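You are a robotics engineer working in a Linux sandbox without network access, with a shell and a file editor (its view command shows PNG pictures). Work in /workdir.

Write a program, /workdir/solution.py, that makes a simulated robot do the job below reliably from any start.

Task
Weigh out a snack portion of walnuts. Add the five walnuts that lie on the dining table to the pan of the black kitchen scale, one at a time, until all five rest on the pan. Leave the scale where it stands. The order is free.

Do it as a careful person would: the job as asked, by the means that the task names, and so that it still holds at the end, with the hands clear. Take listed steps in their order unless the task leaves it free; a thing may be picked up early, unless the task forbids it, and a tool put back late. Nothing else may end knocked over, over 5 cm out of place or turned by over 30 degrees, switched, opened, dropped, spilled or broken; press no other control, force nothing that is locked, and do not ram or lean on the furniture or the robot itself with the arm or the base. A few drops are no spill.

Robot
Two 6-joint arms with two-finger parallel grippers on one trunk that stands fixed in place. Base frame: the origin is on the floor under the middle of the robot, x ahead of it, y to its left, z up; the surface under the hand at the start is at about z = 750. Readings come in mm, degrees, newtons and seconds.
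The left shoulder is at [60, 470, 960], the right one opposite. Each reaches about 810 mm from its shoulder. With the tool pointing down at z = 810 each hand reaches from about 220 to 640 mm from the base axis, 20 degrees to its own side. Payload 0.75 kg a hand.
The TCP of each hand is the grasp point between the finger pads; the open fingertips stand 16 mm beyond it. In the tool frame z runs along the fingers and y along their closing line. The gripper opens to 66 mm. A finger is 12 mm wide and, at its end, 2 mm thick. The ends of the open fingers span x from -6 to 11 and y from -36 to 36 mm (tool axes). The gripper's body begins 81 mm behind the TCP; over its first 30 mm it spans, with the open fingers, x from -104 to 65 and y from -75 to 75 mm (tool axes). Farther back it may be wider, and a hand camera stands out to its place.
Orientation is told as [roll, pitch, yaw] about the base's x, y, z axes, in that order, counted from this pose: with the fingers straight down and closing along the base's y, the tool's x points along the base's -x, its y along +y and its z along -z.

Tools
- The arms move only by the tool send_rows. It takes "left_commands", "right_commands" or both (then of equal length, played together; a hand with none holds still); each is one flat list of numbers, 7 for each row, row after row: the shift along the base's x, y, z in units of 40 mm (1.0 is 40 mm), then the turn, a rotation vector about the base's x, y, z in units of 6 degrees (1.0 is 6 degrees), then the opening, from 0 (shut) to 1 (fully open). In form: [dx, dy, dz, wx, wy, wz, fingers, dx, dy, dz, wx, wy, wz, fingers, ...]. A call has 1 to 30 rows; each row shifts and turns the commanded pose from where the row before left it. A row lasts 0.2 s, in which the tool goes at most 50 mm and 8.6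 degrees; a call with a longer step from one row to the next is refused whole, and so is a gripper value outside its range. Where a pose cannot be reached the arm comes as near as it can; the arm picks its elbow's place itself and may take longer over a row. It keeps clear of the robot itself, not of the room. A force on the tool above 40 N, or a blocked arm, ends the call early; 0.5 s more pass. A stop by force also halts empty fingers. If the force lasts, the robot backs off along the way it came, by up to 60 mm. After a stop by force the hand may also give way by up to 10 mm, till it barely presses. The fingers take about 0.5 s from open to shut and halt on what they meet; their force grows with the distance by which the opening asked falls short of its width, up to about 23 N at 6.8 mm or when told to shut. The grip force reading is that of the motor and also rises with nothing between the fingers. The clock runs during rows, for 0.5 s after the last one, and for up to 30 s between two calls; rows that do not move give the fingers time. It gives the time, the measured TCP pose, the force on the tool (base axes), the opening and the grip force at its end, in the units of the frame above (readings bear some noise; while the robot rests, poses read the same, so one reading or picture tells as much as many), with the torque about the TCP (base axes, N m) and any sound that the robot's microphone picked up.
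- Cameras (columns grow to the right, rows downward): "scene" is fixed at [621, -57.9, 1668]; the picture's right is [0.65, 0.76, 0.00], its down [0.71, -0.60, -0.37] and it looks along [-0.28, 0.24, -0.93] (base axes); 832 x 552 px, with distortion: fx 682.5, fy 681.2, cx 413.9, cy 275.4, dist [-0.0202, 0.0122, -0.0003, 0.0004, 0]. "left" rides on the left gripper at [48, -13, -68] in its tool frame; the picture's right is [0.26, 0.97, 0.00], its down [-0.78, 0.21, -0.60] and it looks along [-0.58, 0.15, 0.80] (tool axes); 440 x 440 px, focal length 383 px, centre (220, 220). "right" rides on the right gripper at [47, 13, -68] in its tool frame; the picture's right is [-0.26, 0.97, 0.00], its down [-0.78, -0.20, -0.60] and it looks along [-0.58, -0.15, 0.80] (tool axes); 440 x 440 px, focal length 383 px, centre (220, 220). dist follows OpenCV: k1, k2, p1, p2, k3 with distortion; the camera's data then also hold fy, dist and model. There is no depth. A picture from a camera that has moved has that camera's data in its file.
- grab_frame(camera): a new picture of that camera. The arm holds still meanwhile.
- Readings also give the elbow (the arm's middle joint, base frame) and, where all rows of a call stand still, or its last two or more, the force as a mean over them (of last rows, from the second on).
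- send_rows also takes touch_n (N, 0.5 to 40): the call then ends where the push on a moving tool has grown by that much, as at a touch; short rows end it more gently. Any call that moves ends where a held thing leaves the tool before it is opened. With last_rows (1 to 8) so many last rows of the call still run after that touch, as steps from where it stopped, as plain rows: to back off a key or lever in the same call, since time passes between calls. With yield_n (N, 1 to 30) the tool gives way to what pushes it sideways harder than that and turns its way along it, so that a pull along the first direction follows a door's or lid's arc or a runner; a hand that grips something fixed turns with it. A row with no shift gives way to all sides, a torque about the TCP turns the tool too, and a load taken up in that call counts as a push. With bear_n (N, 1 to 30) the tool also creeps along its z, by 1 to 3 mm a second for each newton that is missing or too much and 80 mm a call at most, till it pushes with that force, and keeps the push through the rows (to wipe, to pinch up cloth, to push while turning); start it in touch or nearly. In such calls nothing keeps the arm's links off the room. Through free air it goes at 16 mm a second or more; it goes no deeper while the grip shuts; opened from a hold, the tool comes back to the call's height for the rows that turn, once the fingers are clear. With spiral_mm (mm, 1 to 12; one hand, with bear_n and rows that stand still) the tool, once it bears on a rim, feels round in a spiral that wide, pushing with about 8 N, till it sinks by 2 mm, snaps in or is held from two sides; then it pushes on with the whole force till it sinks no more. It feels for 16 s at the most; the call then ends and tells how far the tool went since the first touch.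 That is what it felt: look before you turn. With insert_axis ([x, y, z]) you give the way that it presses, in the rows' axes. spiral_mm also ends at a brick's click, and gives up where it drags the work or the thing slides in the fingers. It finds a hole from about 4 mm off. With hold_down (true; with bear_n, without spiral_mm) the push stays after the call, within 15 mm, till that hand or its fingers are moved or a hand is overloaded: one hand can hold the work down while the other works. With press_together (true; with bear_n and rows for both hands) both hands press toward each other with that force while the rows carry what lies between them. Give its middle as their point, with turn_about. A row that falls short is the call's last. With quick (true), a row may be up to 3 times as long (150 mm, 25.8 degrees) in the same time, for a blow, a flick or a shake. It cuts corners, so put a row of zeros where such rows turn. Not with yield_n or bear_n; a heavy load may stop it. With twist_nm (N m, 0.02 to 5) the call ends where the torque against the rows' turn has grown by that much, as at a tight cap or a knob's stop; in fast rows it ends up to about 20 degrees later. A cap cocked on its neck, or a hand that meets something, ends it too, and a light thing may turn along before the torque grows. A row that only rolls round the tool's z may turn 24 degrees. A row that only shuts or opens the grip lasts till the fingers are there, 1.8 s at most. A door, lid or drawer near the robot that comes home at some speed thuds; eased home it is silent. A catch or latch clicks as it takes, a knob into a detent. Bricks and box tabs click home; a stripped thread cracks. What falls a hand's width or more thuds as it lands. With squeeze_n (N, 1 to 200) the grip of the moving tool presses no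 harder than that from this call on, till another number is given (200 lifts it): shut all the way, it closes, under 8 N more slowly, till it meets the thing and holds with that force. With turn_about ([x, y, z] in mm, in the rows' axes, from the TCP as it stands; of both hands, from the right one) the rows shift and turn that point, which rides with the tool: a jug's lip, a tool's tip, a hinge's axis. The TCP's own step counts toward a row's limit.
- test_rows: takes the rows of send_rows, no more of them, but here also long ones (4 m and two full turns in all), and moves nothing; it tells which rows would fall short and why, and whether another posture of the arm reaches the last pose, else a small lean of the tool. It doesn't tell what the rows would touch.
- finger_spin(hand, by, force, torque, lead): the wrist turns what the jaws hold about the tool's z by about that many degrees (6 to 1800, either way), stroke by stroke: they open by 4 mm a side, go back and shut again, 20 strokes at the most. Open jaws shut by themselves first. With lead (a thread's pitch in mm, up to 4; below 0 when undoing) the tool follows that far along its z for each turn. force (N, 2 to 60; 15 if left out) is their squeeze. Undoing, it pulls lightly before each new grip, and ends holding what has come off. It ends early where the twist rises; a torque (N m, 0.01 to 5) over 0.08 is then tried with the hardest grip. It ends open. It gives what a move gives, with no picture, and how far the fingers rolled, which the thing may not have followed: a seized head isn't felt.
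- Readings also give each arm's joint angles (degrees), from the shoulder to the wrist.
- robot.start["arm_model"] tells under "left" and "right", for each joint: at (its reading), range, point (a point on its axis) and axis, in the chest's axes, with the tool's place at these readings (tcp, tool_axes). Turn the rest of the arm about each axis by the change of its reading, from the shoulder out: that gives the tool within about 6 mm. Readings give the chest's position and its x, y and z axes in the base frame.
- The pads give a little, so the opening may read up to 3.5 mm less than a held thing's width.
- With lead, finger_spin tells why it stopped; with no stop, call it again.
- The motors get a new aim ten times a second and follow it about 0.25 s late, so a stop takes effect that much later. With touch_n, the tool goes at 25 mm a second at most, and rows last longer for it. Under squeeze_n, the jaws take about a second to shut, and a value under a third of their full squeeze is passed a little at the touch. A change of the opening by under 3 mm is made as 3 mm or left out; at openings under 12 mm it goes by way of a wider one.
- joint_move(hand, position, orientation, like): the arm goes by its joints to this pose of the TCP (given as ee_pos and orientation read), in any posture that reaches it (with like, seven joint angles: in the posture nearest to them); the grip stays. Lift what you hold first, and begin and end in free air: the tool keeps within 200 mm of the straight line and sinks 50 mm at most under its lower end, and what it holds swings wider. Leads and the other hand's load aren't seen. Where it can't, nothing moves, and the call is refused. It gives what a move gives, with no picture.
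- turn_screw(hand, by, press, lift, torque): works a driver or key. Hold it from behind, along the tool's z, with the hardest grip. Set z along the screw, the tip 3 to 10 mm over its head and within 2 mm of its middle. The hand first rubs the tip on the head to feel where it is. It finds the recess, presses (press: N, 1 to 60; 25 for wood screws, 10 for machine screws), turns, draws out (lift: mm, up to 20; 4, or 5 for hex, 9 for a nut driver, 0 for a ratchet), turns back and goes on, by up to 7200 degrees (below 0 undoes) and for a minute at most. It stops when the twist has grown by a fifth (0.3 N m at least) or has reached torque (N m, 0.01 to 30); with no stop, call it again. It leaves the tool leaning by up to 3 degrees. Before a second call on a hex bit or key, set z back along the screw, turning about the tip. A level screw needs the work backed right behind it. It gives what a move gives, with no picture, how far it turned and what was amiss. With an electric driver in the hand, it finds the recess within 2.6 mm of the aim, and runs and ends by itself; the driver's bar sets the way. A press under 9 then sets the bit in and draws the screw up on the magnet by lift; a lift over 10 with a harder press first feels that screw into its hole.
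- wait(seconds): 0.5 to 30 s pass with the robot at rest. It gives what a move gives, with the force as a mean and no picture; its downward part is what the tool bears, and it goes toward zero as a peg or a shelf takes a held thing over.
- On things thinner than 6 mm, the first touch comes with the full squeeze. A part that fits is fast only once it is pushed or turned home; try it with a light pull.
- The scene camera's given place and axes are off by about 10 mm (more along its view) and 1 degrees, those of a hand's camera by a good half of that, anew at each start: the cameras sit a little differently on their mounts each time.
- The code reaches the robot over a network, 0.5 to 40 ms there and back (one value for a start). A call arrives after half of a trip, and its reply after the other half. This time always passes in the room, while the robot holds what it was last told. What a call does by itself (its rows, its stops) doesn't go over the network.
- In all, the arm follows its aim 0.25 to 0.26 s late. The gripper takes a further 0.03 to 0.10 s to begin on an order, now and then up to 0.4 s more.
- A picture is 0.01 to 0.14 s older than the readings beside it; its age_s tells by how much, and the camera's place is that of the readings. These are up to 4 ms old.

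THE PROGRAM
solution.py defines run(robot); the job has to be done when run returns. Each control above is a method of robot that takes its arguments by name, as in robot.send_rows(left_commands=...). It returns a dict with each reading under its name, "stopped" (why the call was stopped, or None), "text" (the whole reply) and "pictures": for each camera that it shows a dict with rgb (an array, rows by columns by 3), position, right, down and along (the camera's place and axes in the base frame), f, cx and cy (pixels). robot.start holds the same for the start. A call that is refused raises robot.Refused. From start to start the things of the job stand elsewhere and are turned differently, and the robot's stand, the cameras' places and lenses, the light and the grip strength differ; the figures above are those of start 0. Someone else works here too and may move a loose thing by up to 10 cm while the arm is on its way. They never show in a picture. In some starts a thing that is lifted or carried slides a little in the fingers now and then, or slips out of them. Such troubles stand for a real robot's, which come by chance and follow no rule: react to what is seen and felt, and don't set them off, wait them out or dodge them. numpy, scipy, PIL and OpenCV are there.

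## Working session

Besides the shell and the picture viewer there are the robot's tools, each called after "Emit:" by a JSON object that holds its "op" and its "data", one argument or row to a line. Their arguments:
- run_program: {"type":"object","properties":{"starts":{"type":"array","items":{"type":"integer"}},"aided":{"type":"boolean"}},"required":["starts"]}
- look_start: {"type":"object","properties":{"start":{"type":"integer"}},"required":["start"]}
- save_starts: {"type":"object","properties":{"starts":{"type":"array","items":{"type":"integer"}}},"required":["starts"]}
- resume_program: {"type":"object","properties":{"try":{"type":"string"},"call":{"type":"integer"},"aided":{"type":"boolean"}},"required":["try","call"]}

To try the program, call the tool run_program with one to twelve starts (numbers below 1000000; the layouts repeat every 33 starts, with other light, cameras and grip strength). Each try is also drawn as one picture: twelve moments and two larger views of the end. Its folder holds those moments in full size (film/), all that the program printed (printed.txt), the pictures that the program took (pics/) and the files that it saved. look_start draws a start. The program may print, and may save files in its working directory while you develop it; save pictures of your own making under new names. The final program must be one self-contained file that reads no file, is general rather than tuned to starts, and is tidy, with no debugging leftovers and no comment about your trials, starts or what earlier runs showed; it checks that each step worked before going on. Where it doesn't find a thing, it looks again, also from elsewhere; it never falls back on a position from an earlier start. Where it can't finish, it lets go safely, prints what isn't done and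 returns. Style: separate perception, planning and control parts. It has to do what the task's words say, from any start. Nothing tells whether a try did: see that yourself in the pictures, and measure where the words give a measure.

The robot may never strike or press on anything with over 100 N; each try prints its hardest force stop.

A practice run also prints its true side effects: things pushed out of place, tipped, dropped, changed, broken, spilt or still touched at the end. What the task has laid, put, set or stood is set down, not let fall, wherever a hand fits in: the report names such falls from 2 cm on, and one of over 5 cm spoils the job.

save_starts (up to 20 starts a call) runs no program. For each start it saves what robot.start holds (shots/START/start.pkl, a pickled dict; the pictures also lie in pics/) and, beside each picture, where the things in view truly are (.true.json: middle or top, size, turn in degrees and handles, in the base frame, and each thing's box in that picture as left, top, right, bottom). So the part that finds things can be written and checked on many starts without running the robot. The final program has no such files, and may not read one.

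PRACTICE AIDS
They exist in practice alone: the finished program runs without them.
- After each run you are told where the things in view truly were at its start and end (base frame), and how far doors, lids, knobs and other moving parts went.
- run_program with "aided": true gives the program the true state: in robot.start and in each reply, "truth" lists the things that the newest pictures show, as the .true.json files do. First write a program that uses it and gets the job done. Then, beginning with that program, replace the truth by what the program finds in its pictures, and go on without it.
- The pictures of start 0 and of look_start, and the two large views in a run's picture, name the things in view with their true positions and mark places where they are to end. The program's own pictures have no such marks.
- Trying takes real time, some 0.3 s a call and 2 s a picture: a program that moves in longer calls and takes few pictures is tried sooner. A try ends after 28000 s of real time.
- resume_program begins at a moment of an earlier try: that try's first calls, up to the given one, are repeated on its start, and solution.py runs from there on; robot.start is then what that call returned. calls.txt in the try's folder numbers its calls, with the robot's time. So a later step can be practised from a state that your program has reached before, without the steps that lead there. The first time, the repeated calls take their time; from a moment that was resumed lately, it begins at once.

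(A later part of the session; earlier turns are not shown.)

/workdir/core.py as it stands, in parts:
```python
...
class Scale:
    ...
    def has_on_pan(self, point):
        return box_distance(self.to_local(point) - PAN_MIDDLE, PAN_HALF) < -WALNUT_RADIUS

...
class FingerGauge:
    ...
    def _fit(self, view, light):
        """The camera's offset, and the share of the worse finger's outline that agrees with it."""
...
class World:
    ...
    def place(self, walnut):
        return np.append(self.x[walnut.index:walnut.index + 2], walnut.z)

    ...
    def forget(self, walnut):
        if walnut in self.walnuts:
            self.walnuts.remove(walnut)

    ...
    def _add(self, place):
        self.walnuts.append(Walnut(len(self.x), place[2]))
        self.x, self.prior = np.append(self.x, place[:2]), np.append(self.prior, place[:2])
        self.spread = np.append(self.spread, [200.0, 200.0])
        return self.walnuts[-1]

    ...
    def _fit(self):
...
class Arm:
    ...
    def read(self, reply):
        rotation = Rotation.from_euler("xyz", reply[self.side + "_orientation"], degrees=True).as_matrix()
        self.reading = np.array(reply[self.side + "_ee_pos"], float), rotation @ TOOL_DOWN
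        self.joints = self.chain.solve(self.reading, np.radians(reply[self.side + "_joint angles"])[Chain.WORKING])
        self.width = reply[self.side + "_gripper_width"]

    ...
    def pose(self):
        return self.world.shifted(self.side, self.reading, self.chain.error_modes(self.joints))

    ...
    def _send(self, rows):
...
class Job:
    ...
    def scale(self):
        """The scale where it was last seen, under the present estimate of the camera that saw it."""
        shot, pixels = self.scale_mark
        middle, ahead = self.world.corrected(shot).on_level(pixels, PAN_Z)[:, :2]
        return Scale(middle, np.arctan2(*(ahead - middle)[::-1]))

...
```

```bash
cd /workdir && sed -n 420,900p core.py
```

```text
        across = np.arange(-24.0, 24.1)
        offsets = np.stack(np.meshgrid(across, across, np.arange(-27.0, 27.1, 3)), axis=-1).reshape(-1, 3)
        offsets = offsets[np.linalg.norm(offsets, axis=1) < 27] @ view.axes.T
        _, normal = self._outline(view, np.zeros(6))
        px = view.project(self.points[::2] - offsets[:, None])
        light = cv2.GaussianBlur(light, (0, 0), 1.5)
        step = np.clip(sample(light, px + 4 * normal[::2]) - sample(light, px - 4 * normal[::2]), -0.3, 0.5)
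        return offsets[np.sum(step * view.shows(px, 4), axis=1).argmax()]

    def _trace(self, view, light, mount):
        px, normal = self._outline(view, mount)
        steps = np.arange(-6, 6.1, 0.25)
        profile = np.exp(sample(light, px[:, None] + normal[:, None] * steps[:, None]))
        best = (profile[:, 6:] - profile[:, :-6]).argmax(axis=1)
        rows = np.arange(len(px))
        seen = (profile[rows, best + 6] > 1.15 * profile[rows, best]) & view.shows(px, 5)
        return px + normal * steps[best + 3, None], normal, seen


# ---------------------------------------------------------------- kinematics

class Chain:
    """The six working joints of one arm."""

    WORKING = [0, 1, 3, 4, 5, 6]

    def __init__(self, model, chest):
        self.rest = np.radians(model["at"])[self.WORKING]
        self.points = np.array(model["point"])[self.WORKING] + chest
        self.axes = unit(np.array(model["axis"])[self.WORKING])
        self.tcp = np.array(model["tcp"]) + chest
        self.tool = Rotation.from_matrix(np.array(model["tool_axes"]).T).as_matrix()
        self.shoulder, elbow, wrist = self.points[[1, 2, 4]]
        self.upper_arm = np.linalg.norm(elbow - self.shoulder)
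        self.forearm = np.linalg.norm(wrist - elbow)
        self.hand = np.linalg.norm(self.tcp - wrist)
        upper = elbow - self.shoulder
        slant = np.arctan2(upper @ np.cross(self.axes[1], UP), upper[2])
        self.farthest_slant = slant + np.radians(model["range"][1][1]) - self.rest[1]  # of the upper arm

    def forward(self, joints):
        """The tool's pose, and its Jacobian (shift over turn)."""
        rotation, shift, axes, points = np.eye(3), np.zeros(3), [], []
        for axis, point, turn in zip(self.axes, self.points, turned(self.axes * (joints - self.rest)[:, None])):
            axes.append(rotation @ axis)
            points.append(rotation @ point + shift)
            shift = shift + rotation @ (point - turn @ point)
            rotation = rotation @ turn
        tcp = rotation @ self.tcp + shift
        return (tcp, rotation @ self.tool), np.hstack([np.cross(axes, tcp - np.array(points)), axes]).T

    def solve(self, pose, joints):
        """The joint angles for a pose, near those given."""
        weights = np.repeat([1.0, self.hand], 3)
        for _ in range(40):
            (tcp, rotation), jacobian = self.forward(joints)
            error = weights * np.append(pose[0] - tcp, turn_between(rotation, pose[1]))
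            if np.linalg.norm(error) < 0.03:
                break
            jacobian = weights[:, None] * jacobian
            step = np.linalg.solve(jacobian.T @ jacobian + 25 * np.eye(6), jacobian.T @ error)
            joints = joints + step / max(1.0, np.abs(step).max() / 0.2)
        return joints

    def posture(self, tcp, rotation):
        """The places of wrist and elbow for one pose or for arrays of poses."""
        wrist = tcp - self.hand * rotation[..., 2]
        span = np.linalg.norm(wrist - self.shoulder, axis=-1, keepdims=True)
        way = (wrist - self.shoulder) / span
        along = (span ** 2 + self.upper_arm ** 2 - self.forearm ** 2) / (2 * span)
        aside = np.sqrt(np.maximum(self.upper_arm ** 2 - along ** 2, 0))
        return wrist, self.shoulder + along * way + aside * unit(UP - way[..., 2:] * way)

    def within_reach(self, pose, spare=5.0):
        """The pose, drawn in toward the shoulder if it lies too far out."""
        out = self.posture(*pose)[0] - self.shoulder
        allowed = np.sqrt(max((self.upper_arm + self.forearm - spare) ** 2 - out[2] ** 2, 0))
        excess = max(np.hypot(*out[:2]) - allowed, 0)
        return pose[0] - excess * with_height(unit(out[:2]), 0), pose[1]

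    def azimuth(self, point):
        return np.arctan2(*(point - self.shoulder)[1::-1])

    def between(self, start, end, shares):
        """Poses on the way that swings round the shoulder from one pose to another."""
        ends = [(np.hypot(*(p - self.shoulder)[:2]), self.azimuth(p), p[2]) for p in (start[0], end[0])]
        radius, azimuth, z = (np.array(ends[0]) + np.outer(shares, np.subtract(ends[1], ends[0]))).T
        positions = np.column_stack([self.shoulder[0] + radius * np.cos(azimuth),
                                     self.shoulder[1] + radius * np.sin(azimuth), z])
        swing = ends[1][1] - ends[0][1]
        own_turn = turn_between(start[1], turned(-swing * UP) @ end[1])
        return positions, turned(np.outer(shares, swing * UP)) @ turned(np.outer(shares, own_turn)) @ start[1]

    def error_modes(self, joints):
        """How each source of error shifts and turns the tool away from its reading.

        The sources: the joints' zeros, the arm's foot, the camera's tilt, and bending under weight.
        """
        (_, rotation), jacobian = self.forward(joints)
        tilt = np.vstack([np.zeros((3, 2)), rotation[:, :2]])
        return np.hstack([jacobian, np.eye(6)[:, :3], tilt, jacobian[:, 1:3] * jacobian[2, 1:3] / 500])


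# ---------------------------------------------------------------- estimation

@dataclass
class Shot:
    """A view, with the read pose of the body that bears the camera and that body's error modes."""
    camera: str
    view: View
    pose: tuple
    modes: np.ndarray


@dataclass(eq=False)
class Walnut:
    """A walnut for as long as it lies in one place."""
    index: int
    z: float


class World:
    """Fits the errors of cameras and arms and the walnuts' places to all sightings so far."""

    MODES, MOUNT, EDGE, BLOCK = slice(0, 13), slice(13, 16), 16, 17
    CAMERAS = ("scene",) + SIDES

    def __init__(self):
        degree, fixed = np.radians(1), 1e-6
        scene = [10, 10, 15] + [degree] * 3 + [fixed] * 10 + [0.7]
        hand = [0.6 * degree] * 3 + [2.5 * degree] * 3 + [6, 6, 3] + [0.6 * degree] * 2 + [0.2 * degree] * 2
        hand += [6, 6, 6, 0.7]
        self.spread = np.array(scene + hand + hand)
        self.prior = np.zeros(len(self.spread))
        self.x = self.prior.copy()
        self.covariance = np.diag(self.spread ** 2)
        self.records = []
        self.walnuts = []

    def _block(self, camera):
        start = self.CAMERAS.index(camera) * self.BLOCK
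        return np.arange(start, start + self.BLOCK)

    def set_mount(self, camera, offset):
        index = self._block(camera)[self.MOUNT]
        self.prior[index], self.spread[index] = offset, 0.3
        self._fit()

    def place(self, walnut):
        return np.append(self.x[walnut.index:walnut.index + 2], walnut.z)

    def shifted(self, camera, pose, modes, sign=1):
        """A read pose turned into the true one or, with sign -1, the other way."""
        twist = sign * modes @ self.x[self._block(camera)[self.MODES]]
        return pose[0] + twist[:3], turned(twist[3:]) @ pose[1]

    def corrected(self, shot):
        """The shot's view from where its camera truly was."""
        position, rotation = self.shifted(shot.camera, shot.pose, shot.modes)
        lever = (shot.view.position - shot.pose[0]) @ shot.pose[1] + self.x[self._block(shot.camera)[self.MOUNT]]
        return shot.view.placed(position + rotation @ lever, rotation @ shot.pose[1].T @ shot.view.axes)

    def observe(self, shot, sightings, scale):
        """Works in those sightings of a shot that lie on a surface, and returns them by walnut."""
        view = self.corrected(shot)
        sightings = [s for s in sightings if self._resting_place(view, s, scale) is not None][:WALNUTS + 1]
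        matches = self._match(shot, sightings)
        self.records += [self._record(shot, s, w) for s, w in zip(sightings, matches) if w]
        self._fit()
        view, seen = self.corrected(shot), {}
        for sighting, walnut in zip(sightings, matches):
            place = self._resting_place(view, sighting, scale)
            if walnut is None and place is not None and sighting.support > 0.8:
                walnut = self._add(place)
                self.records.append(self._record(shot, sighting, walnut))
            if walnut:
                seen[walnut] = sighting
        self._fit()
        return seen

    def forget(self, walnut):
        if walnut in self.walnuts:
            self.walnuts.remove(walnut)

    @staticmethod
    def _resting_place(view, sighting, scale):
        """Where the sighting would lie on scale or table, if its size fits that distance."""
        place = view.on_level(sighting.pixel, PAN_Z + WALNUT_HALF_HEIGHT)
        if not scale.covers(place):
            place = view.on_level(sighting.pixel, TABLE_Z + WALNUT_HALF_HEIGHT)
        radius = sighting.radius * np.linalg.norm(sighting.local) / np.linalg.norm(place - view.position)
        return place if abs(sighting.radius - radius) < 0.17 * radius + 1.0 else None

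    def _add(self, place):
        self.walnuts.append(Walnut(len(self.x), place[2]))
        self.x, self.prior = np.append(self.x, place[:2]), np.append(self.prior, place[:2])
        self.spread = np.append(self.spread, [200.0, 200.0])
        return self.walnuts[-1]

    def _record(self, shot, sighting, walnut):
        position, rotation = shot.pose
        distance = np.linalg.norm(sighting.local)
        noise = (0.4 + 0.0015 * distance) / sighting.support ** 2
        return (self._block(shot.camera), shot.modes, position, rotation, (shot.view.position - position) @ rotation,
                rotation.T @ shot.view.axes, walnut.index, walnut.z, sighting.local, sighting.radius, noise)

    def _linearise(self, records):
        """The records' misses (across, down, in size) in units of their noise, and the derivatives."""
        block, modes, position, rotation, lever, axes, index, z, local, radius, noise = map(np.array, zip(*records))
        distance = np.linalg.norm(local, axis=1)

        def misses(x):
            own = x[block]
            twist = np.einsum("nij,nj->ni", modes, own[:, self.MODES])
            place = np.column_stack([x[index], x[index + 1], z])
            in_body = np.einsum("ni,nij->nj", place - position - twist[:, :3], turned(twist[:, 3:]) @ rotation)
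            seen = np.einsum("ni,nij->nj", in_body - lever - own[:, self.MOUNT], axes)
            aside = (unit(seen) - unit(local))[:, :2] * (distance / noise)[:, None]
            size = radius * (distance / np.linalg.norm(seen, axis=1) - 1) + own[:, self.EDGE]
            return np.column_stack([aside, size / (0.4 + 0.02 * radius)]).ravel()

        here = misses(self.x)
        steps = 1e-3 * self.spread
        return here, np.column_stack([misses(self.x + step) - here for step in np.diag(steps)]) / steps

    def _fit(self):
        if not self.records:
            return
        for _ in range(4):
            miss, slope = self._linearise(self.records)
            weight = np.repeat(1 / (1 + np.sum(miss.reshape(-1, 3) ** 2, axis=1) / 25), 3)
            slope = slope * self.spread
            inverse = np.linalg.inv(slope.T @ (weight[:, None] * slope) + np.eye(len(self.x)))
            self.x = self.x - self.spread * (inverse @ (slope.T @ (weight * miss) + (self.x - self.prior) / self.spread))
        self.covariance = inverse * np.outer(self.spread, self.spread)

    def _match(self, shot, sightings):
        """For each sighting the known walnut, or None, so that all agree best with one camera error."""
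        pairs = list(itertools.product(range(len(sightings)), self.walnuts))
        if not pairs:
            return [None] * len(sightings)
        miss, slope = self._linearise([self._record(shot, sightings[i], walnut) for i, walnut in pairs])
        scatter = slope @ self.covariance @ slope.T + np.eye(len(miss))

        def surprise(chosen):
            rows = [3 * k + axis for k in chosen for axis in (0, 1)]
            return miss[rows] @ np.linalg.solve(scatter[np.ix_(rows, rows)], miss[rows]) if rows else 0.0

        unmatched = 20.0
        options = [[None] + [k for k, pair in enumerate(pairs) if pair[0] == i and surprise([k]) < unmatched]
                   for i in range(len(sightings))]

        def cost(choice):
            chosen = [k for k in choice if k is not None]
            if len({pairs[k][1] for k in chosen}) < len(chosen):
                return np.inf
            return surprise(chosen) + unmatched * (len(choice) - len(chosen))

        return [None if k is None else pairs[k][1] for k in min(itertools.product(*options), key=cost)]


# ---------------------------------------------------------------- planning

GRASP_OPENING = 46.0
RELEASE_OPENING = 35.0
TIP_GAP = 2.0
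WANTED_CLEARANCE, LEAST_CLEARANCE = 15.0, -8.0
SAME_PLACE = 20.0
TRAVEL_Z = TABLE_Z + 230.0
PARK_Z = TABLE_Z + 330.0

# Where the walnut is in the tool's axes at the stops on the way to it.
APPROACH = np.array([[-45.0, 0, 165], [-8, 0, 80], [TIP_X, 0, 38]])


def hand_points(opening):
    """Points on the outside of the fingers, the rail, both camera blocks and the wrist."""
    points = []
    for z, back, front, thick in [(16, 8, -2, 2), (6, 11, -6, 7), (-8, 14, -11, 13), (-30, 22, -20, 22),
                                  (-55, 30, -30, 28), (-80, 30, -30, 28)]:
        inner, outer = opening / 2, opening / 2 + thick
        points += itertools.product(np.linspace(front, back, 3), (-outer, -inner, inner, outer), [z])
    points += itertools.product((-33, 0, 33), range(-75, 76, 25), (-80, -112))
    points += itertools.product((45, 66), (-28, 0, 28), (-68, -92))
    points += itertools.product((-60, -82, -104), (-22, 0, 22), [-98])
    points += itertools.product((-35, 35), (-35, 35), (-150, -200))
    return np.array(points, float)


def attitude(yaw, lean):
    """The fingers point down, lean forward along the yaw and close along a level line."""
    return turned(np.multiply.outer(yaw, UP)) @ turned(np.multiply.outer(lean, [0, -1.0, 0])) @ TOOL_DOWN


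def grip_point(lean):
    """Where in the tool's axes a lying walnut is gripped, so that the tips just clear the surface."""
    depth = (WALNUT_HALF_HEIGHT - TIP_GAP - TIP_HALF_WIDTH * np.abs(np.sin(lean))) / np.cos(lean)
    return np.stack(np.broadcast_arrays(TIP_X, 0.0, TIP_Z - depth), axis=-1)


def holding_at(point, rotation, held):
    """The pose in which a point of the tool's axes lies at a point of the base frame."""
    return point - np.einsum("...ij,...j->...i", rotation, held), rotation


def raised(pose, height):
    return pose[0] + height * UP, pose[1]


def overhead(chain, pose):
    """The pose at travelling height over another one, short of the arm's full stretch."""
    return chain.within_reach(raised(pose, TRAVEL_Z - pose[0][2]), 50.0)


class Obstacles:
    """The space that things may take up: every upright column that is clutter all the way up."""

    CELL, TALLEST, UNSEEN_HEIGHT = 6.0, 120.0, 80.0

    def __init__(self, view, clutter, scale):
        self.scale = scale
        self.corner = with_height(scale.middle - 450, TABLE_Z)
        cells = self.corner[:2] + grid(*[np.arange(0, 900, self.CELL)] * 2)
        standing, layers = np.ones(cells.shape[:2], bool), []
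        for height in np.arange(0, self.TALLEST + 60, self.CELL):
            px = view.project(with_height(cells, TABLE_Z + height))
            unseen = ~view.shows(px, -25) & (height <= self.UNSEEN_HEIGHT)
            standing = standing & ((sample(clutter, px) > 0) | unseen) & (height <= self.TALLEST)
            layers.append(standing)
        solid = np.stack(layers, axis=-1)
        self.field = self.CELL * (ndimage.distance_transform_edt(~solid) - ndimage.distance_transform_edt(solid))

    def clearance(self, pose, points, walnuts, surface):
        """The least gap between the tool's points and anything but the surface under its tips."""
        spots = pose[0][..., None, :] + points @ np.swapaxes(pose[1], -1, -2)
        cells = np.moveaxis((spots - self.corner) / self.CELL, -1, 0)
        gap = ndimage.map_coordinates(self.field, cells, order=1, mode="nearest")
        gap = np.minimum(gap, np.where(points[:, 2] < -20, spots[..., 2] - surface, np.inf))
        gap = np.minimum(gap, box_distance(np.maximum(spots[..., ::2], 0), np.array([DECK_X, DECK_Z])))
        if surface < PAN_Z:
            gap = np.minimum(gap, self.scale.distance(spots))
        button = with_height(self.scale.to_base(TARE_BUTTON), PAN_Z - 8)
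        for ball in [button, *walnuts]:
            gap = np.minimum(gap, np.linalg.norm(spots - ball, axis=-1) - WALNUT_RADIUS)
        return gap.min(axis=-1)


@dataclass
class Plan:
    side: str
    walnut: Walnut
    place: np.ndarray
    pick: np.ndarray  # the tool's rotation at the walnut
    grip: np.ndarray
    spot: np.ndarray  # where the walnut goes, in the scale's axes
    drop: np.ndarray  # the tool's rotation there
    cost: float
    urgency: float


class Planner:
    YAWS, LEANS = np.radians(grid(np.r_[-105:-50:15, -50:51:5, 60:106:15], np.r_[-20:56:5]).reshape(-1, 2).T)
    PAN_SPOTS = PAN_MIDDLE + grid(*[[-38.0, 0.0, 38.0]] * 2).reshape(-1, 2)
    PAN_SPOT_COSTS = np.array([0, 8, 0, 8, 0, 8, 0, 8, 0])
    HANDOVER_COST = 200.0
    CARRY_HEIGHTS = np.array([18.0, 27.0, 36.0, 60.0, 100.0, 150.0])

    def __init__(self, chains, world, obstacles, failures):
        self.chains, self.world, self.obstacles, self.failures = chains, world, obstacles, failures

    def others(self, walnut):
        return [self.world.place(w) for w in self.world.walnuts if w is not walnut]

    def resting_point(self, spot):
        """Where a walnut's middle is when it lies on a spot."""
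        surface = PAN_Z if box_distance(spot, SCALE_HALF) < 0 else TABLE_Z
        return with_height(self.obstacles.scale.to_base(spot), surface + WALNUT_HALF_HEIGHT)

    def room(self, point, walnut):
        """The gap round the walnut if it lay at a point."""
        return self.obstacles.clearance((point, np.eye(3)), np.zeros((1, 3)), self.others(walnut),
                                        point[2] - WALNUT_HALF_HEIGHT) - WALNUT_RADIUS

    @staticmethod
    def posture_cost(chain, pose):
        """Grows as the arm gets stretched, low or folded or its wrist straight; infinite out of reach."""
        wrist, elbow = chain.posture(*pose)
        spare = chain.upper_arm + chain.forearm - np.linalg.norm(wrist - chain.shoulder, axis=-1)
        slant = np.arccos(unit(elbow - chain.shoulder)[..., 2])
        travel = np.degrees(chain.farthest_slant - slant)
        room = np.minimum(*(np.linalg.norm((p - chain.shoulder)[..., :2], axis=-1) for p in (wrist, pose[0])))
        bend = np.degrees(np.arccos(np.clip(np.sum(unit(wrist - elbow) * pose[1][..., 2], axis=-1), -1, 1)))
        shortfalls = [(50 - spare) / 10, (25 - spare) / 2, (10 - travel) / 2, (210 - room) / 8, (30 - bend) / 3]
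        cost = np.sum(np.maximum(shortfalls, 0) ** 2, axis=0)
        return np.where((spare > 12) & (travel > 2) & (room > 140) & (bend > 12) & (bend < 118), cost, np.inf)

    @staticmethod
    def crowding_cost(clearance):
        return np.where(clearance > LEAST_CLEARANCE, 0.3 * np.maximum(WANTED_CLEARANCE - clearance, 0) ** 2, np.inf)

    def attitudes(self, side, point):
        """The tool's possible rotations at a point, and how awkward each is."""
        rotations = attitude(self.chains[side].azimuth(point) + self.YAWS, self.LEANS)
        return rotations, (self.LEANS / np.radians(12)) ** 2 + (self.YAWS / np.radians(40)) ** 2

    def pick_options(self, side, walnut, place):
        """For every attitude: the rotation, the cost of the posture and that of crowding."""
        rotations, cost = self.attitudes(side, place)
        for failure in self.failures:
            if failure.side == side and np.linalg.norm(failure.place - place) < SAME_PLACE:
                cost = cost + 10 + 20 * (np.linalg.norm(turn_between(failure.pick, rotations), axis=-1) < 0.3)
        stops = [(held, FULL_OPENING) for held in APPROACH[:-1]]
        stops += [(held, GRASP_OPENING) for held in (APPROACH[-1], [TIP_X, 0, 22], grip_point(self.LEANS))]
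        posture, clearance = [], []
        for held, opening in stops:
            pose = holding_at(place, rotations, np.asarray(held))
            posture.append(self.posture_cost(self.chains[side], pose))
            clearance.append(self.obstacles.clearance(pose, hand_points(opening), self.others(walnut),
                                                      place[2] - WALNUT_HALF_HEIGHT))
        return rotations, cost + np.max(posture, axis=0), self.crowding_cost(np.min(clearance, axis=0))

    def drop_options(self, side, walnut, spot):
        """For every attitude at a spot: the rotation and its cost."""
        point = self.resting_point(spot)
        rotations, cost = self.attitudes(side, point)
        pose = holding_at(point, rotations, grip_point(self.LEANS))
        room = self.room(point, walnut)
        clearance = self.obstacles.clearance(pose, hand_points(RELEASE_OPENING), self.others(walnut),
                                             point[2] - WALNUT_HALF_HEIGHT)
        cost = cost + self.posture_cost(self.chains[side], pose) + self.crowding_cost(np.minimum(room, clearance))
        return rotations, cost + (0 if room > 4 else np.inf)

    def handover_spots(self, side, walnut):
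        """Spots on the table between walnut and scale, and what it costs the other arm to go on from there."""
        start = self.obstacles.scale.to_local(self.world.place(walnut))
        corners = grid([-1, 0, 1], [-1, 0, 1]).reshape(-1, 2) * SCALE_HALF
        spots = (start + np.multiply.outer([0.3, 0.5, 0.7, 0.85], corners - start)).reshape(-1, 2)
        spots = spots[box_distance(spots, SCALE_HALF) > WALNUT_RADIUS + 5]
        other = SIDES[1 - SIDES.index(side)]
        onward = [self.pick_options(other, walnut, self.resting_point(spot))[1:] for spot in spots]
        return spots, self.HANDOVER_COST + np.array([np.min(posture + crowding) for posture, crowding in onward])

    def plan(self, side, walnut):
        """The cheapest way for one arm to move a walnut to the pan or else to the other arm; None if it can't."""
        place = self.world.place(walnut)
        picks = self.pick_options(side, walnut, place)
        if not np.isfinite(picks[1] + picks[2]).any():
            return None
        return (self._best(side, walnut, picks, self.PAN_SPOTS, self.PAN_SPOT_COSTS)
                or self._best(side, walnut, picks, *self.handover_spots(side, walnut)))

    def _best(self, side, walnut, picks, spots, spot_costs):
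        """Pairs a pick with a drop, so that the walnut is tilted and turned little between them."""
        rotations, posture, crowding = picks
        change = (np.subtract.outer(self.LEANS, self.LEANS) / np.radians(10)) ** 2
        change += (np.subtract.outer(self.YAWS, self.YAWS) / np.radians(90)) ** 2
        place, plans = self.world.place(walnut), []
        for spot, spot_cost in zip(spots, spot_costs):
            drops, drop_costs = self.drop_options(side, walnut, spot)
            distance = np.linalg.norm(self.resting_point(spot) - place)
            total = (posture + crowding)[:, None] + drop_costs + change + spot_cost + distance / 30
            pick, drop = np.unravel_index(total.argmin(), total.shape)
            if np.isfinite(total[pick, drop]):
                plans.append(Plan(side, walnut, place, rotations[pick], grip_point(self.LEANS[pick]), spot,
                                  drops[drop], total[pick, drop], drop_costs[drop] - crowding[pick]))
        return min(plans, key=lambda plan: plan.cost, default=None)

    def next_plan(self, walnuts):
        """The best arm for each walnut; first goes one that is easy to take and has few good spots."""
        plans = []
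        for walnut in walnuts:
            options = [plan for plan in (self.plan(side, walnut) for side in SIDES) if plan]
            plans += sorted(options, key=lambda plan: plan.cost)[:1]
        return max(plans, key=lambda plan: plan.urgency, default=None)

    def carry_poses(self, side, start, end, walnut):
        """The lowest clear way from over the start to over the end; it may change height at the scale's rim."""
        chain = self.chains[side]
        points = np.vstack([hand_points(2 * WALNUT_RADIUS), [TIP_X, 0, TIP_Z + 4]])
        positions, rotations = chain.between(start, end, np.linspace(0, 1, 40))
        levels = max(start[0][2], end[0][2]) + self.CARRY_HEIGHTS
```

```bash
cd /workdir && sed -n 900,1400p core.py; cat my/devtail.py; cat my/mk.sh
```

```text
        levels = max(start[0][2], end[0][2]) + self.CARRY_HEIGHTS
        gaps = np.array([self.obstacles.clearance((with_height(positions[:, :2], z), rotations), points,
                                                  self.others(walnut), TABLE_Z) for z in levels])

        def level(part):
            return levels[np.argmin(np.minimum(self.crowding_cost(part.min(axis=1)), 1e3) + 0.5 * levels)]

        rim = np.argmax(self.obstacles.scale.covers(positions))
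        first, second = level(gaps[:, :rim + 1]), level(gaps[:, rim:])
        corners = [(0, first), (rim, first), (rim, second), (-1, second)]
        if first == second or rim == 0:
            corners = [(0, second), (-1, second)]
        return [chain.within_reach((with_height(positions[i, :2], z), rotations[i])) for i, z in corners]


def parking_poses(chain, view, middle):
    """Folded poses on the arm's own side, those first that hide least of the table round a point."""
    outward = np.sign(chain.shoulder[1])
    options = []
    for azimuth in outward * np.radians([-45, -20, 0, 20, 45, 65]):
        pose = (with_height(chain.shoulder[:2] + 240 * np.array([np.cos(azimuth), np.sin(azimuth)]), PARK_Z),
                attitude(azimuth, 0.0))
        points = np.vstack([pose[0] + hand_points(FULL_OPENING) @ pose[1].T, *chain.posture(*pose)])
        hidden = view.position + (points - view.position) * (
            (TABLE_Z - view.position[2]) / np.minimum(points[:, 2:] - view.position[2], -1))
        nearest = np.linalg.norm(hidden[:, :2] - middle, axis=1).min()
        options.append((min(nearest, 480) - 20 * abs(azimuth), pose))
    return [pose for _, pose in sorted(options, key=lambda option: -option[0])]


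def lookout_poses(chain):
    """High poses from which the hand's camera sweeps the table in front of the arm."""
    outward = np.sign(chain.shoulder[1])
    return [(with_height(chain.shoulder[:2] + radius * np.array([np.cos(azimuth), np.sin(azimuth)]), PARK_Z - 40),
             attitude(azimuth, np.radians(lean)))
            for radius, lean, azimuths in ((260, -15, (15, -20, -55)), (450, -5, (-55, -30, -5)))
            for azimuth in outward * np.radians(azimuths)]


# ---------------------------------------------------------------- control

class Setback(Exception):
    """A step did not work; the job goes on from a new look at the table."""


class Arm:
    """Moves one arm in true coordinates, making up for its joints' friction and sag."""

    PLAY = np.radians([0.18, 0.08, 0.40, 0.12, 0.22, 0.15])
    LOADED_PLAY = np.radians([0.0, 1.05, 0.10, 0.0, 0.0, 0.0]) / 500  # per mm of the tool's lever
    SAG = np.radians([0.0, 1.25, 0.65, 0.0, 0.0, 0.0]) / 500
    FINE_JOINTS = [1, 3, 4]  # shoulder, forearm roll and wrist

    def __init__(self, robot, side, world):
        self.robot, self.side, self.world = robot, side, world
        self.chain = Chain(robot.start["arm_model"][side], np.array(robot.start["chest position"]))
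        self.gauge = FingerGauge()
        self.lead = np.zeros(6)  # where each joint's command lies in its play, from -1 to 1
        self.halted = False  # a stop has put the command back on the measured pose
        self.opening = FULL_OPENING
        self.read(robot.start)

    def read(self, reply):
        rotation = Rotation.from_euler("xyz", reply[self.side + "_orientation"], degrees=True).as_matrix()
        self.reading = np.array(reply[self.side + "_ee_pos"], float), rotation @ TOOL_DOWN
        self.joints = self.chain.solve(self.reading, np.radians(reply[self.side + "_joint angles"])[Chain.WORKING])
        self.width = reply[self.side + "_gripper_width"]

    @property
    def pose(self):
        return self.world.shifted(self.side, self.reading, self.chain.error_modes(self.joints))

    @property
    def holds_walnut(self):
        return self.opening == 0 and 2 * WALNUT_HALF_HEIGHT - 5 < self.width < 2 * WALNUT_RADIUS + 3

    def in_tool(self, point):
        position, rotation = self.pose
        return (point - position) @ rotation

    def shot(self, picture):
        """Wraps a picture of this hand's camera, and gauges the camera on the fingers if they are open."""
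        view = View(picture)
        if self.width > FULL_OPENING - 1:
            position, rotation = self.reading
            self.gauge.add(view.placed((view.position - position) @ rotation, rotation.T @ view.axes))
            if self.gauge.offset is not None:
                self.world.set_mount(self.side, self.gauge.offset)
        return Shot(self.side, view, self.reading, self.chain.error_modes(self.joints))

    def move(self, pose, step=25.0, tolerance=25.0):
        """Goes to a true pose at up to `step` mm a row, and again while it is farther off than the tolerance."""
        joints = self._path(pose, np.linspace(0.125, 1, 8))[-1]
        goal = self.chain.within_reach(self.world.shifted(self.side, pose, self.chain.error_modes(joints), -1), 3.0)
        for _ in range(3):
            distance = np.linalg.norm(goal[0] - self.reading[0])
            angle = np.degrees(np.linalg.norm(turn_between(self.reading[1], goal[1])))
            shares = np.linspace(0, 1, int(1.5 * max(distance / step, angle / 5.0, 2)) + 1)[1:]
            self._follow(self._path(goal, shares ** 2 * (3 - 2 * shares)))
            miss = np.linalg.norm(goal[0] - self.reading[0])
            if miss < tolerance:
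                break
        if miss > tolerance + 4.0:
            raise Setback(f"the {self.side} hand stayed {miss:.0f} mm off its aim")

    def ease_onto(self, point, target):
        """Brings a point of the tool's axes the last few mm down to a target; returns the miss in those axes.

        Only shoulder and wrist work, and the shoulder never turns back, so that friction causes no jumps.
        """
        for _ in range(3):
            miss = self.in_tool(target) - point
            if np.hypot(*miss[:2]) < 1.5 and miss[2] < 1.0:
                break
            (_, rotation), jacobian = self.chain.forward(self.joints)
            effect = rotation.T @ (jacobian[:3] + np.cross(jacobian[3:].T, rotation @ point).T)
            turns = np.zeros(6)
            turns[self.FINE_JOINTS] = lsq_linear(effect[:, self.FINE_JOINTS], miss, ([0, -0.06, -0.06], 0.06)).x
            self._follow(self.joints + np.outer([0.3, 0.7, 1.0], turns))
        return self.in_tool(target) - point

    def set_opening(self, opening, rows):
        """Opens or shuts the fingers evenly over some rows."""
        openings = np.linspace(self.width, opening, rows + 1)[1:]
        self.opening = opening
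        self._send([[0.0] * 6 + [value] for value in [*openings, opening]])

    def _path(self, goal, shares):
        path = [self.joints]
        for waypoint in zip(*self.chain.between(self.reading, goal, shares)):
            path.append(self.chain.solve(self.chain.within_reach(waypoint, 1.0), path[-1]))
        return path[1:]

    def _give(self, joints):
        """Each joint's play and sag in a posture."""
        lever = self.chain.forward(joints)[1][2]
        return self.PLAY + self.LOADED_PLAY * np.abs(lever), self.SAG * lever

    def _command(self, joints):
        play, sag = self._give(joints)
        return self.chain.forward(joints + self.lead * play + sag)[0]

    def _follow(self, path):
        """One move along joint angles, in which the command leads each joint by the play of its friction."""
        start, rows = self.joints, []
        command, self.halted = self.reading if self.halted else self._command(start), False
        for before, joints in zip([start, *path], path):
            play = self._give(joints)[0]
            self.lead = np.clip(self.lead + 10 * (joints - before) / play, -1, 1)
            last, command = command, self._command(joints)
            shift, turn = command[0] - last[0], np.degrees(turn_between(last[1], command[1]))
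            parts = int(max(np.linalg.norm(shift) / 48, np.linalg.norm(turn) / 8)) + 1
            rows += [[*(shift / 40 / parts), *(turn / 6 / parts), self.opening]] * parts
        self._send(rows + [[0.0] * 6 + [self.opening]] * 2)
        stuck = np.abs(self.joints - start) < np.radians(0.15)
        self.lead = np.clip(self.lead + stuck * (path[-1] - self.joints) / play, -1, 1)

    def _send(self, rows):
        rows = np.array(rows)
        rows[:, 6] = np.clip(rows[:, 6] / FULL_OPENING, 0, 1)
        for first in range(0, len(rows), 30):
            try:
                reply = self.robot.send_rows(**{self.side + "_commands": rows[first:first + 30].ravel().tolist()})
            except self.robot.Refused as refusal:
                raise Setback(f"a move of the {self.side} arm was refused ({refusal})") from refusal
            self.read(reply)
            if reply.get("stopped"):
                self.halted = True
                raise Setback(f"the {self.side} arm was stopped ({reply['stopped']})")


# ---------------------------------------------------------------- task

class Job:
    ROUNDS = 24
    TRIES_AT_ONE_PLACE = 4

    def __init__(self, robot):
        self.robot = robot
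        self.world = World()
        self.arms = {side: Arm(robot, side, self.world) for side in SIDES}
        self.scene = None
        self.clutter = None
        self.scale_mark = None  # the shot that showed the scale, and two of its points there
        self.failures = []

    # Looking

    def shoot(self, camera, picture=None):
        picture = picture or self.robot.grab_frame(camera=camera)["pictures"][camera]
        if camera in self.arms:
            return self.arms[camera].shot(picture)
        view = View(picture)
        return Shot(camera, view, (view.position, np.eye(3)), np.eye(6, 13))

    @property
    def scale(self):
        """The scale where it was last seen, under the present estimate of the camera that saw it."""
        shot, pixels = self.scale_mark
        middle, ahead = self.world.corrected(shot).on_level(pixels, PAN_Z)[:, :2]
        return Scale(middle, np.arctan2(*(ahead - middle)[::-1]))

    def mark_scale(self, shot):
        view = self.world.corrected(shot)
        scale = find_scale(view)
        if scale:
            self.scale_mark = shot, view.project(with_height(scale.to_base(np.array([[0.0, 0], [100, 0]])), PAN_Z))
        return scale is not None

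    def observe(self, shot, ignoring=None):
        """The walnuts that a shot shows, with their sightings; one at the point `ignoring` is left out."""
        view = self.world.corrected(shot)
        height = view.position[2] - TABLE_Z
        sightings = find_walnuts(view, *((65, 600) if shot.camera in self.arms else (0.8 * height, 1.5 * height)))
        if ignoring is not None:
            sightings = [s for s in sightings if np.linalg.norm(s.pixel - view.project(ignoring)) > s.radius]
        return self.world.observe(shot, sightings, self.scale)

    def first_look(self):
        """Begins to gauge the cameras against each other, with the pictures of the start."""
        pictures = self.robot.start["pictures"]
        shots = [self.shoot(camera, pictures.get(camera)) for camera in World.CAMERAS]
        self.scene = shots[0]
        if self.mark_scale(self.scene):
            for shot in shots:
                self.observe(shot)

    def table_shots(self):
        """Shots of the scene camera past the parked arms, then of each hand's camera from several places."""
        for choice in (0, 2):
            self.park(choice)
            yield self.shoot("scene")
        for arm in self.arms.values():
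            self.park()
            for pose in lookout_poses(arm.chain):
                self.travel(arm, pose)
                yield self.shoot(arm.side)

    def survey(self):
        """Finds the scale, the walnuts and what is in the way anew, from as many places as it takes."""
        found_scale, waiting, seen, clutter = False, [], set(), 1
        for shot in self.table_shots():
            waiting.append(shot)
            found_scale = found_scale or self.mark_scale(shot)
            while found_scale and waiting:
                shot = waiting.pop(0)
                sightings = self.observe(shot)
                seen |= set(sightings)
                if shot.camera == "scene":
                    clutter = clutter & find_clutter(self.world.corrected(shot), self.scale, sightings.values())
                    self.scene, self.clutter = shot, clutter
            if sum(not self.given_up(walnut) for walnut in seen) >= WALNUTS:
                break
        self.park()
        self.world.walnuts = [walnut for walnut in self.world.walnuts if walnut in seen]
        if not found_scale:
            raise Setback("the scale was not found")

    def follow(self, arm, walnut, reach):
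        """Looks for a walnut from the hand; returns it and its place if it is within `reach` of where it was."""
        known, expected = set(self.world.walnuts), self.world.place(walnut)
        shot = self.shoot(arm.side)
        seen = self.observe(shot)
        if walnut not in seen:
            self.world.forget(walnut)
            near = {w: np.linalg.norm(self.world.place(w) - expected) for w in seen if w not in known}
            if min(near.values(), default=np.inf) > reach:
                raise Setback("the walnut is no longer where it was seen")
            walnut = min(near, key=near.get)
        return walnut, self.world.corrected(shot).on_level(seen[walnut].pixel, walnut.z)

    def gauge_camera(self, arm):
        """Shows the open fingers against other backgrounds until their outline is clear."""
        for pose in lookout_poses(arm.chain):
            if arm.gauge.offset is None:
                self.travel(arm, pose)
                self.shoot(arm.side)

    def check_scale(self):
        if scale_has_left(self.world.corrected(self.scene), self.shoot("scene").view, self.scale):
            raise Setback("the scale is no longer where it was seen")

    # Keeping count

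    def planner(self):
        obstacles = Obstacles(self.world.corrected(self.scene), self.clutter, self.scale)
        return Planner({side: arm.chain for side, arm in self.arms.items()}, self.world, obstacles, self.failures)

    def on_pan(self, walnut):
        return walnut.z > PAN_Z and self.scale.has_on_pan(self.world.place(walnut))

    def given_up(self, walnut):
        tries = sum(np.linalg.norm(plan.place - self.world.place(walnut)) < SAME_PLACE for plan in self.failures)
        return tries >= self.TRIES_AT_ONE_PLACE

    # Moving

    def travel(self, arm, pose):
        """Takes the empty hand to a pose by a way above everything on the table."""
        if np.linalg.norm(pose[0] - arm.pose[0]) < 25 and np.linalg.norm(turn_between(pose[1], arm.pose[1])) < 0.15:
            return
        if arm.pose[0][2] < TRAVEL_Z - 20:
            arm.move(overhead(arm.chain, arm.pose), 35.0)
        arm.opening = FULL_OPENING
        if pose[0][2] < TRAVEL_Z - 20:
            arm.move(overhead(arm.chain, pose), 35.0)
        arm.move(pose, 35.0)

    def park(self, choice=0):
        view = self.world.corrected(self.scene)
        middle = self.scale.middle if self.scale_mark else view.on_level(view.centre, TABLE_Z)[:2]
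        for arm in sorted(self.arms.values(), key=lambda arm: arm.pose[0][2]):
            self.travel(arm, parking_poses(arm.chain, view, middle)[choice])

    def approach(self, arm, plan):
        """Brings the open fingers round the walnut, looking at each stop, and returns the final plan."""
        self.travel(arm, holding_at(plan.place, plan.pick, APPROACH[0]))
        walnut, place = self.follow(arm, plan.walnut, 20.0)
        first, plan = plan, self.planner().plan(arm.side, walnut)
        if plan is None:
            raise Setback(f"the {arm.side} arm cannot get at the walnut")
        if np.linalg.norm(turn_between(first.pick, plan.pick)) > np.radians(20):
            self.travel(arm, holding_at(place, plan.pick, APPROACH[0]))
            walnut, place = self.follow(arm, walnut, 10.0)
        arm.move(holding_at(place, plan.pick, APPROACH[1]), 20.0, 8.0)
        walnut, place = self.follow(arm, walnut, 10.0)
        if arm.gauge.offset is None:
            self.gauge_camera(arm)
            raise Setback(f"the {arm.side} camera did not show the fingertips clearly")
        arm.opening = GRASP_OPENING
        for held in (APPROACH[2], plan.grip + [0, 0, 7]):
            arm.move(holding_at(place, plan.pick, held), 10.0, 6.0)
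            walnut, place = self.follow(arm, walnut, 8.0)
        miss = arm.ease_onto(plan.grip, place)
        if abs(miss[0]) > 4.0 or miss[2] > 4.0:
            raise Setback("the fingers did not get round the walnut")
        return replace(plan, walnut=walnut, place=place)

    @staticmethod
    def check_hold(arm):
        if not arm.holds_walnut:
            raise Setback(f"no walnut is between the fingers, which are {arm.width:.0f} mm apart")

    def set_down(self, arm, held, point, rotation):
        """Lowers the held walnut onto the surface under a point, lets go and lifts the hand off."""
        arm.move(holding_at(point + 6 * UP, rotation, held), 8.0, 6.0)
        self.check_hold(arm)
        arm.ease_onto(held, point - UP)
        arm.set_opening(RELEASE_OPENING, 4)
        arm.move(raised(arm.pose, 30.0), 8.0)

    def free_spot(self, arm, plan, held):
        """Looks at the spot from above it, and returns where the walnut is to lie."""
        position, rotation = arm.pose
        self.observe(self.shoot(arm.side), ignoring=position + rotation @ held)
        planner = self.planner()
        point = planner.resting_point(plan.spot)
        if planner.room(point, plan.walnut) < 0:
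            raise Setback("the spot for the walnut is no longer free")
        return point

    def put_back(self, arm, plan, held, trail):
        """Returns a walnut that is still held along its trail; failing that, sets it down where the hand is."""
        if arm.holds_walnut:
            with suppress(Setback):
                for pose in reversed(trail):
                    arm.move(pose, 15.0)
                self.set_down(arm, held, plan.place, plan.pick)
        if arm.holds_walnut:
            position, rotation = arm.pose
            below = self.planner().resting_point(self.scale.to_local(position + rotation @ held))
            with suppress(Setback):
                self.set_down(arm, held, below, rotation)
        if arm.holds_walnut:
            arm.set_opening(RELEASE_OPENING, 4)

    def transfer(self, plan):
        """Picks one walnut up, carries it low over the table and sets it down."""
        arm = self.arms[plan.side]
        plan = self.approach(arm, plan)
        planner = self.planner()
        held = arm.in_tool(plan.place) * [1, 0, 1]
        end = holding_at(planner.resting_point(plan.spot), plan.drop, held)
        way, trail = planner.carry_poses(arm.side, arm.pose, end, plan.walnut), []
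        self.world.forget(plan.walnut)
        try:
            arm.set_opening(2 * WALNUT_RADIUS + 3, 2)
            arm.set_opening(0.0, 5)
            self.check_hold(arm)
            for pose in way:
                arm.move(pose, 15.0, 6.0)
                trail.append(pose)
                self.check_hold(arm)
                if len(trail) in (1, len(way)):
                    self.check_scale()
            point = self.free_spot(arm, plan, held)
            self.set_down(arm, held, point, plan.drop)
        except Setback:
            self.put_back(arm, plan, held, trail)
            raise
        arm.opening = FULL_OPENING
        arm.move(holding_at(point, plan.drop, APPROACH[1]), 15.0)
        self.observe(self.shoot(arm.side))

    def next_plan(self):
        """Surveys the table and plans for one of the walnuts that are not on the pan; None if there is no way."""
        self.survey()
        loose = [w for w in self.world.walnuts if not self.on_pan(w) and not self.given_up(w)]
        return self.planner().next_plan(loose)

    def run(self):
        self.first_look()
        for _ in range(self.ROUNDS):
            plan = None
            try:
                plan = self.next_plan()
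                if plan is None:
                    break
                self.transfer(plan)
            except Setback as setback:
                print(f"Looking again: {setback}.")
                self.failures += [plan] if plan else []
        else:
            with suppress(Setback):
                self.survey()
        self.report()

    def report(self):
        done = sum(self.on_pan(walnut) for walnut in self.world.walnuts)
        if done >= WALNUTS:
            print(f"Done: all {WALNUTS} walnuts rest on the pan.")
            return
        left = [np.round(self.world.place(w)[:2]).tolist() for w in self.world.walnuts if not self.on_pan(w)]
        print(f"Not done: {done} of {WALNUTS} walnuts rest on the pan. Could not be moved: {left}. "
              f"Not found: {max(WALNUTS - done - len(left), 0)}.")


def run(robot):
    Job(robot).run()


# ---- development logging
import pickle, time, traceback


class Logged:
    def __init__(self, robot):
        self._r, self.start, self.Refused = robot, robot.start, robot.Refused
        self.log = [("start", {}, robot.start, "")]
        self.tag = ""
        self.t = 0

    def __getattr__(self, name):
        def call(**k):
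            try:
                r = getattr(self._r, name)(**k)
            except self.Refused as e:
                print("REFUSED", name, e)
                raise
            where = ">".join(f"{f.name}:{f.lineno}" for f in traceback.extract_stack()[:-1] if f.filename.endswith("solution.py") and f.name not in ("run", "_send", "_follow", "shoot"))
            self.log.append((name, k, r, where))
            self.t = r.get("time_s", self.t)
            if r.get("stopped"):
                print("STOPPED", len(self.log) - 1, where, r["stopped"])
            extra = [l for l in r.get("text", "").split("\n") if "sound" in l.lower() or "heard" in l.lower()]
            if extra:
                print("SOUND", len(self.log) - 1, where, extra)
            return r
        return call


def run(robot):
    np.set_printoptions(precision=1, suppress=True, linewidth=200)
    robot = Logged(robot)
    job = Job(robot)
    transfer, check = job.transfer, job.check_hold

    def logged_transfer(plan):
        z = plan.pick[:, 2]
        print(f"[{len(robot.log)} t={robot.t:.0f}] {plan.side} walnut {job.world.place(plan.walnut)} lean {np.degrees(np.arccos(min(-z[2], 1))):.0f} spot {plan.spot} cost {plan.cost:.0f}", end=" ")
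        return transfer(plan)

    job.transfer = logged_transfer
    ease = Arm.ease_onto

    def logged_ease(self, point, target):
        n, first = len(robot.log), self.in_tool(target) - point
        miss = ease(self, point, target)
        print(f"| {first}>{miss} n{len(robot.log) - n}", end="\n" if self.opening == 0 else " ")
        return miss

    Arm.ease_onto = logged_ease
    try:
        job.run()
    except BaseException:
        print(traceback.format_exc())
    Arm.ease_onto = ease
    moves = [e[2] for e in robot.log if e[0] == "send_rows"]
    print("maxF", max(np.linalg.norm(r[s + "_ft_force"]) for r in moves for s in SIDES).round(1), "shoulder", max(r[s + "_joint angles"][1] for r in moves for s in SIDES), "gauge", [round(float(a.gauge.share), 2) for a in job.arms.values()])
    for entry in robot.log:
        for p in (entry[2].get("pictures") or {}).values():
            if entry[0] != "start" and "rgb" in p:
                p["png"] = cv2.imencode(".png", np.asarray(p.pop("rgb")))[1]
    pickle.dump(robot.log, open("log.pkl", "wb"))
#!/bin/sh
cd /workdir; cat core.py my/devtail.py > solution.py; python3 -c "import ast;ast.parse(open('solution.py').read())"
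```

```bash
cd /workdir && cp core.py my/core_v3.py && cat > my/inject.py <<'EOF'


# ---- development: injected faults (the wrapper opens the fingers itself / falsifies the plan)
_run_plain = run


def run(robot):
    state = {"n": 0, "checks": 0}
    transfer, check = Job.transfer, Job.check_hold

    def faulty_transfer(self, plan):
        state["n"] += 1
        state["checks"] = 0
        state["job"] = self
        if state["n"] == 5:
            print("(inject: wrong place)", end=" ")
            self.world.forget(plan.walnut)
            ghost = self.world._add(plan.place + [40, -45, 0])
            self.world.spread[-2:] = 1.0
            self.world._fit()
            plan = replace(plan, walnut=ghost, place=self.world.place(ghost))
        return transfer(self, plan)

    def faulty_check(arm):
        state["checks"] += 1
        job = state["job"]
        over = job.scale.has_on_pan(arm.pose[0])
        if (state["n"] == 1 and state["checks"] == 2) or (state["n"] == 3 and over and arm.holds_walnut):
            print(f"(inject: slip at {arm.pose[0]})", end=" ")
            arm._send([[0.0] * 6 + [45.0]] * 3 + [[0.0] * 6 + [0.0]] * 3)
        return check(arm)

    Job.transfer, Job.check_hold = faulty_transfer, staticmethod(faulty_check)
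    try:
        _run_plain(robot)
    finally:
        Job.transfer, Job.check_hold = transfer, staticmethod(check)
EOF
cat core.py my/devtail.py my/inject.py > solution.py && python3 -c "import ast;ast.parse(open('solution.py').read())"; ls
```

```text
core.py
my
pics
runs
shots
solution.py
start0
```

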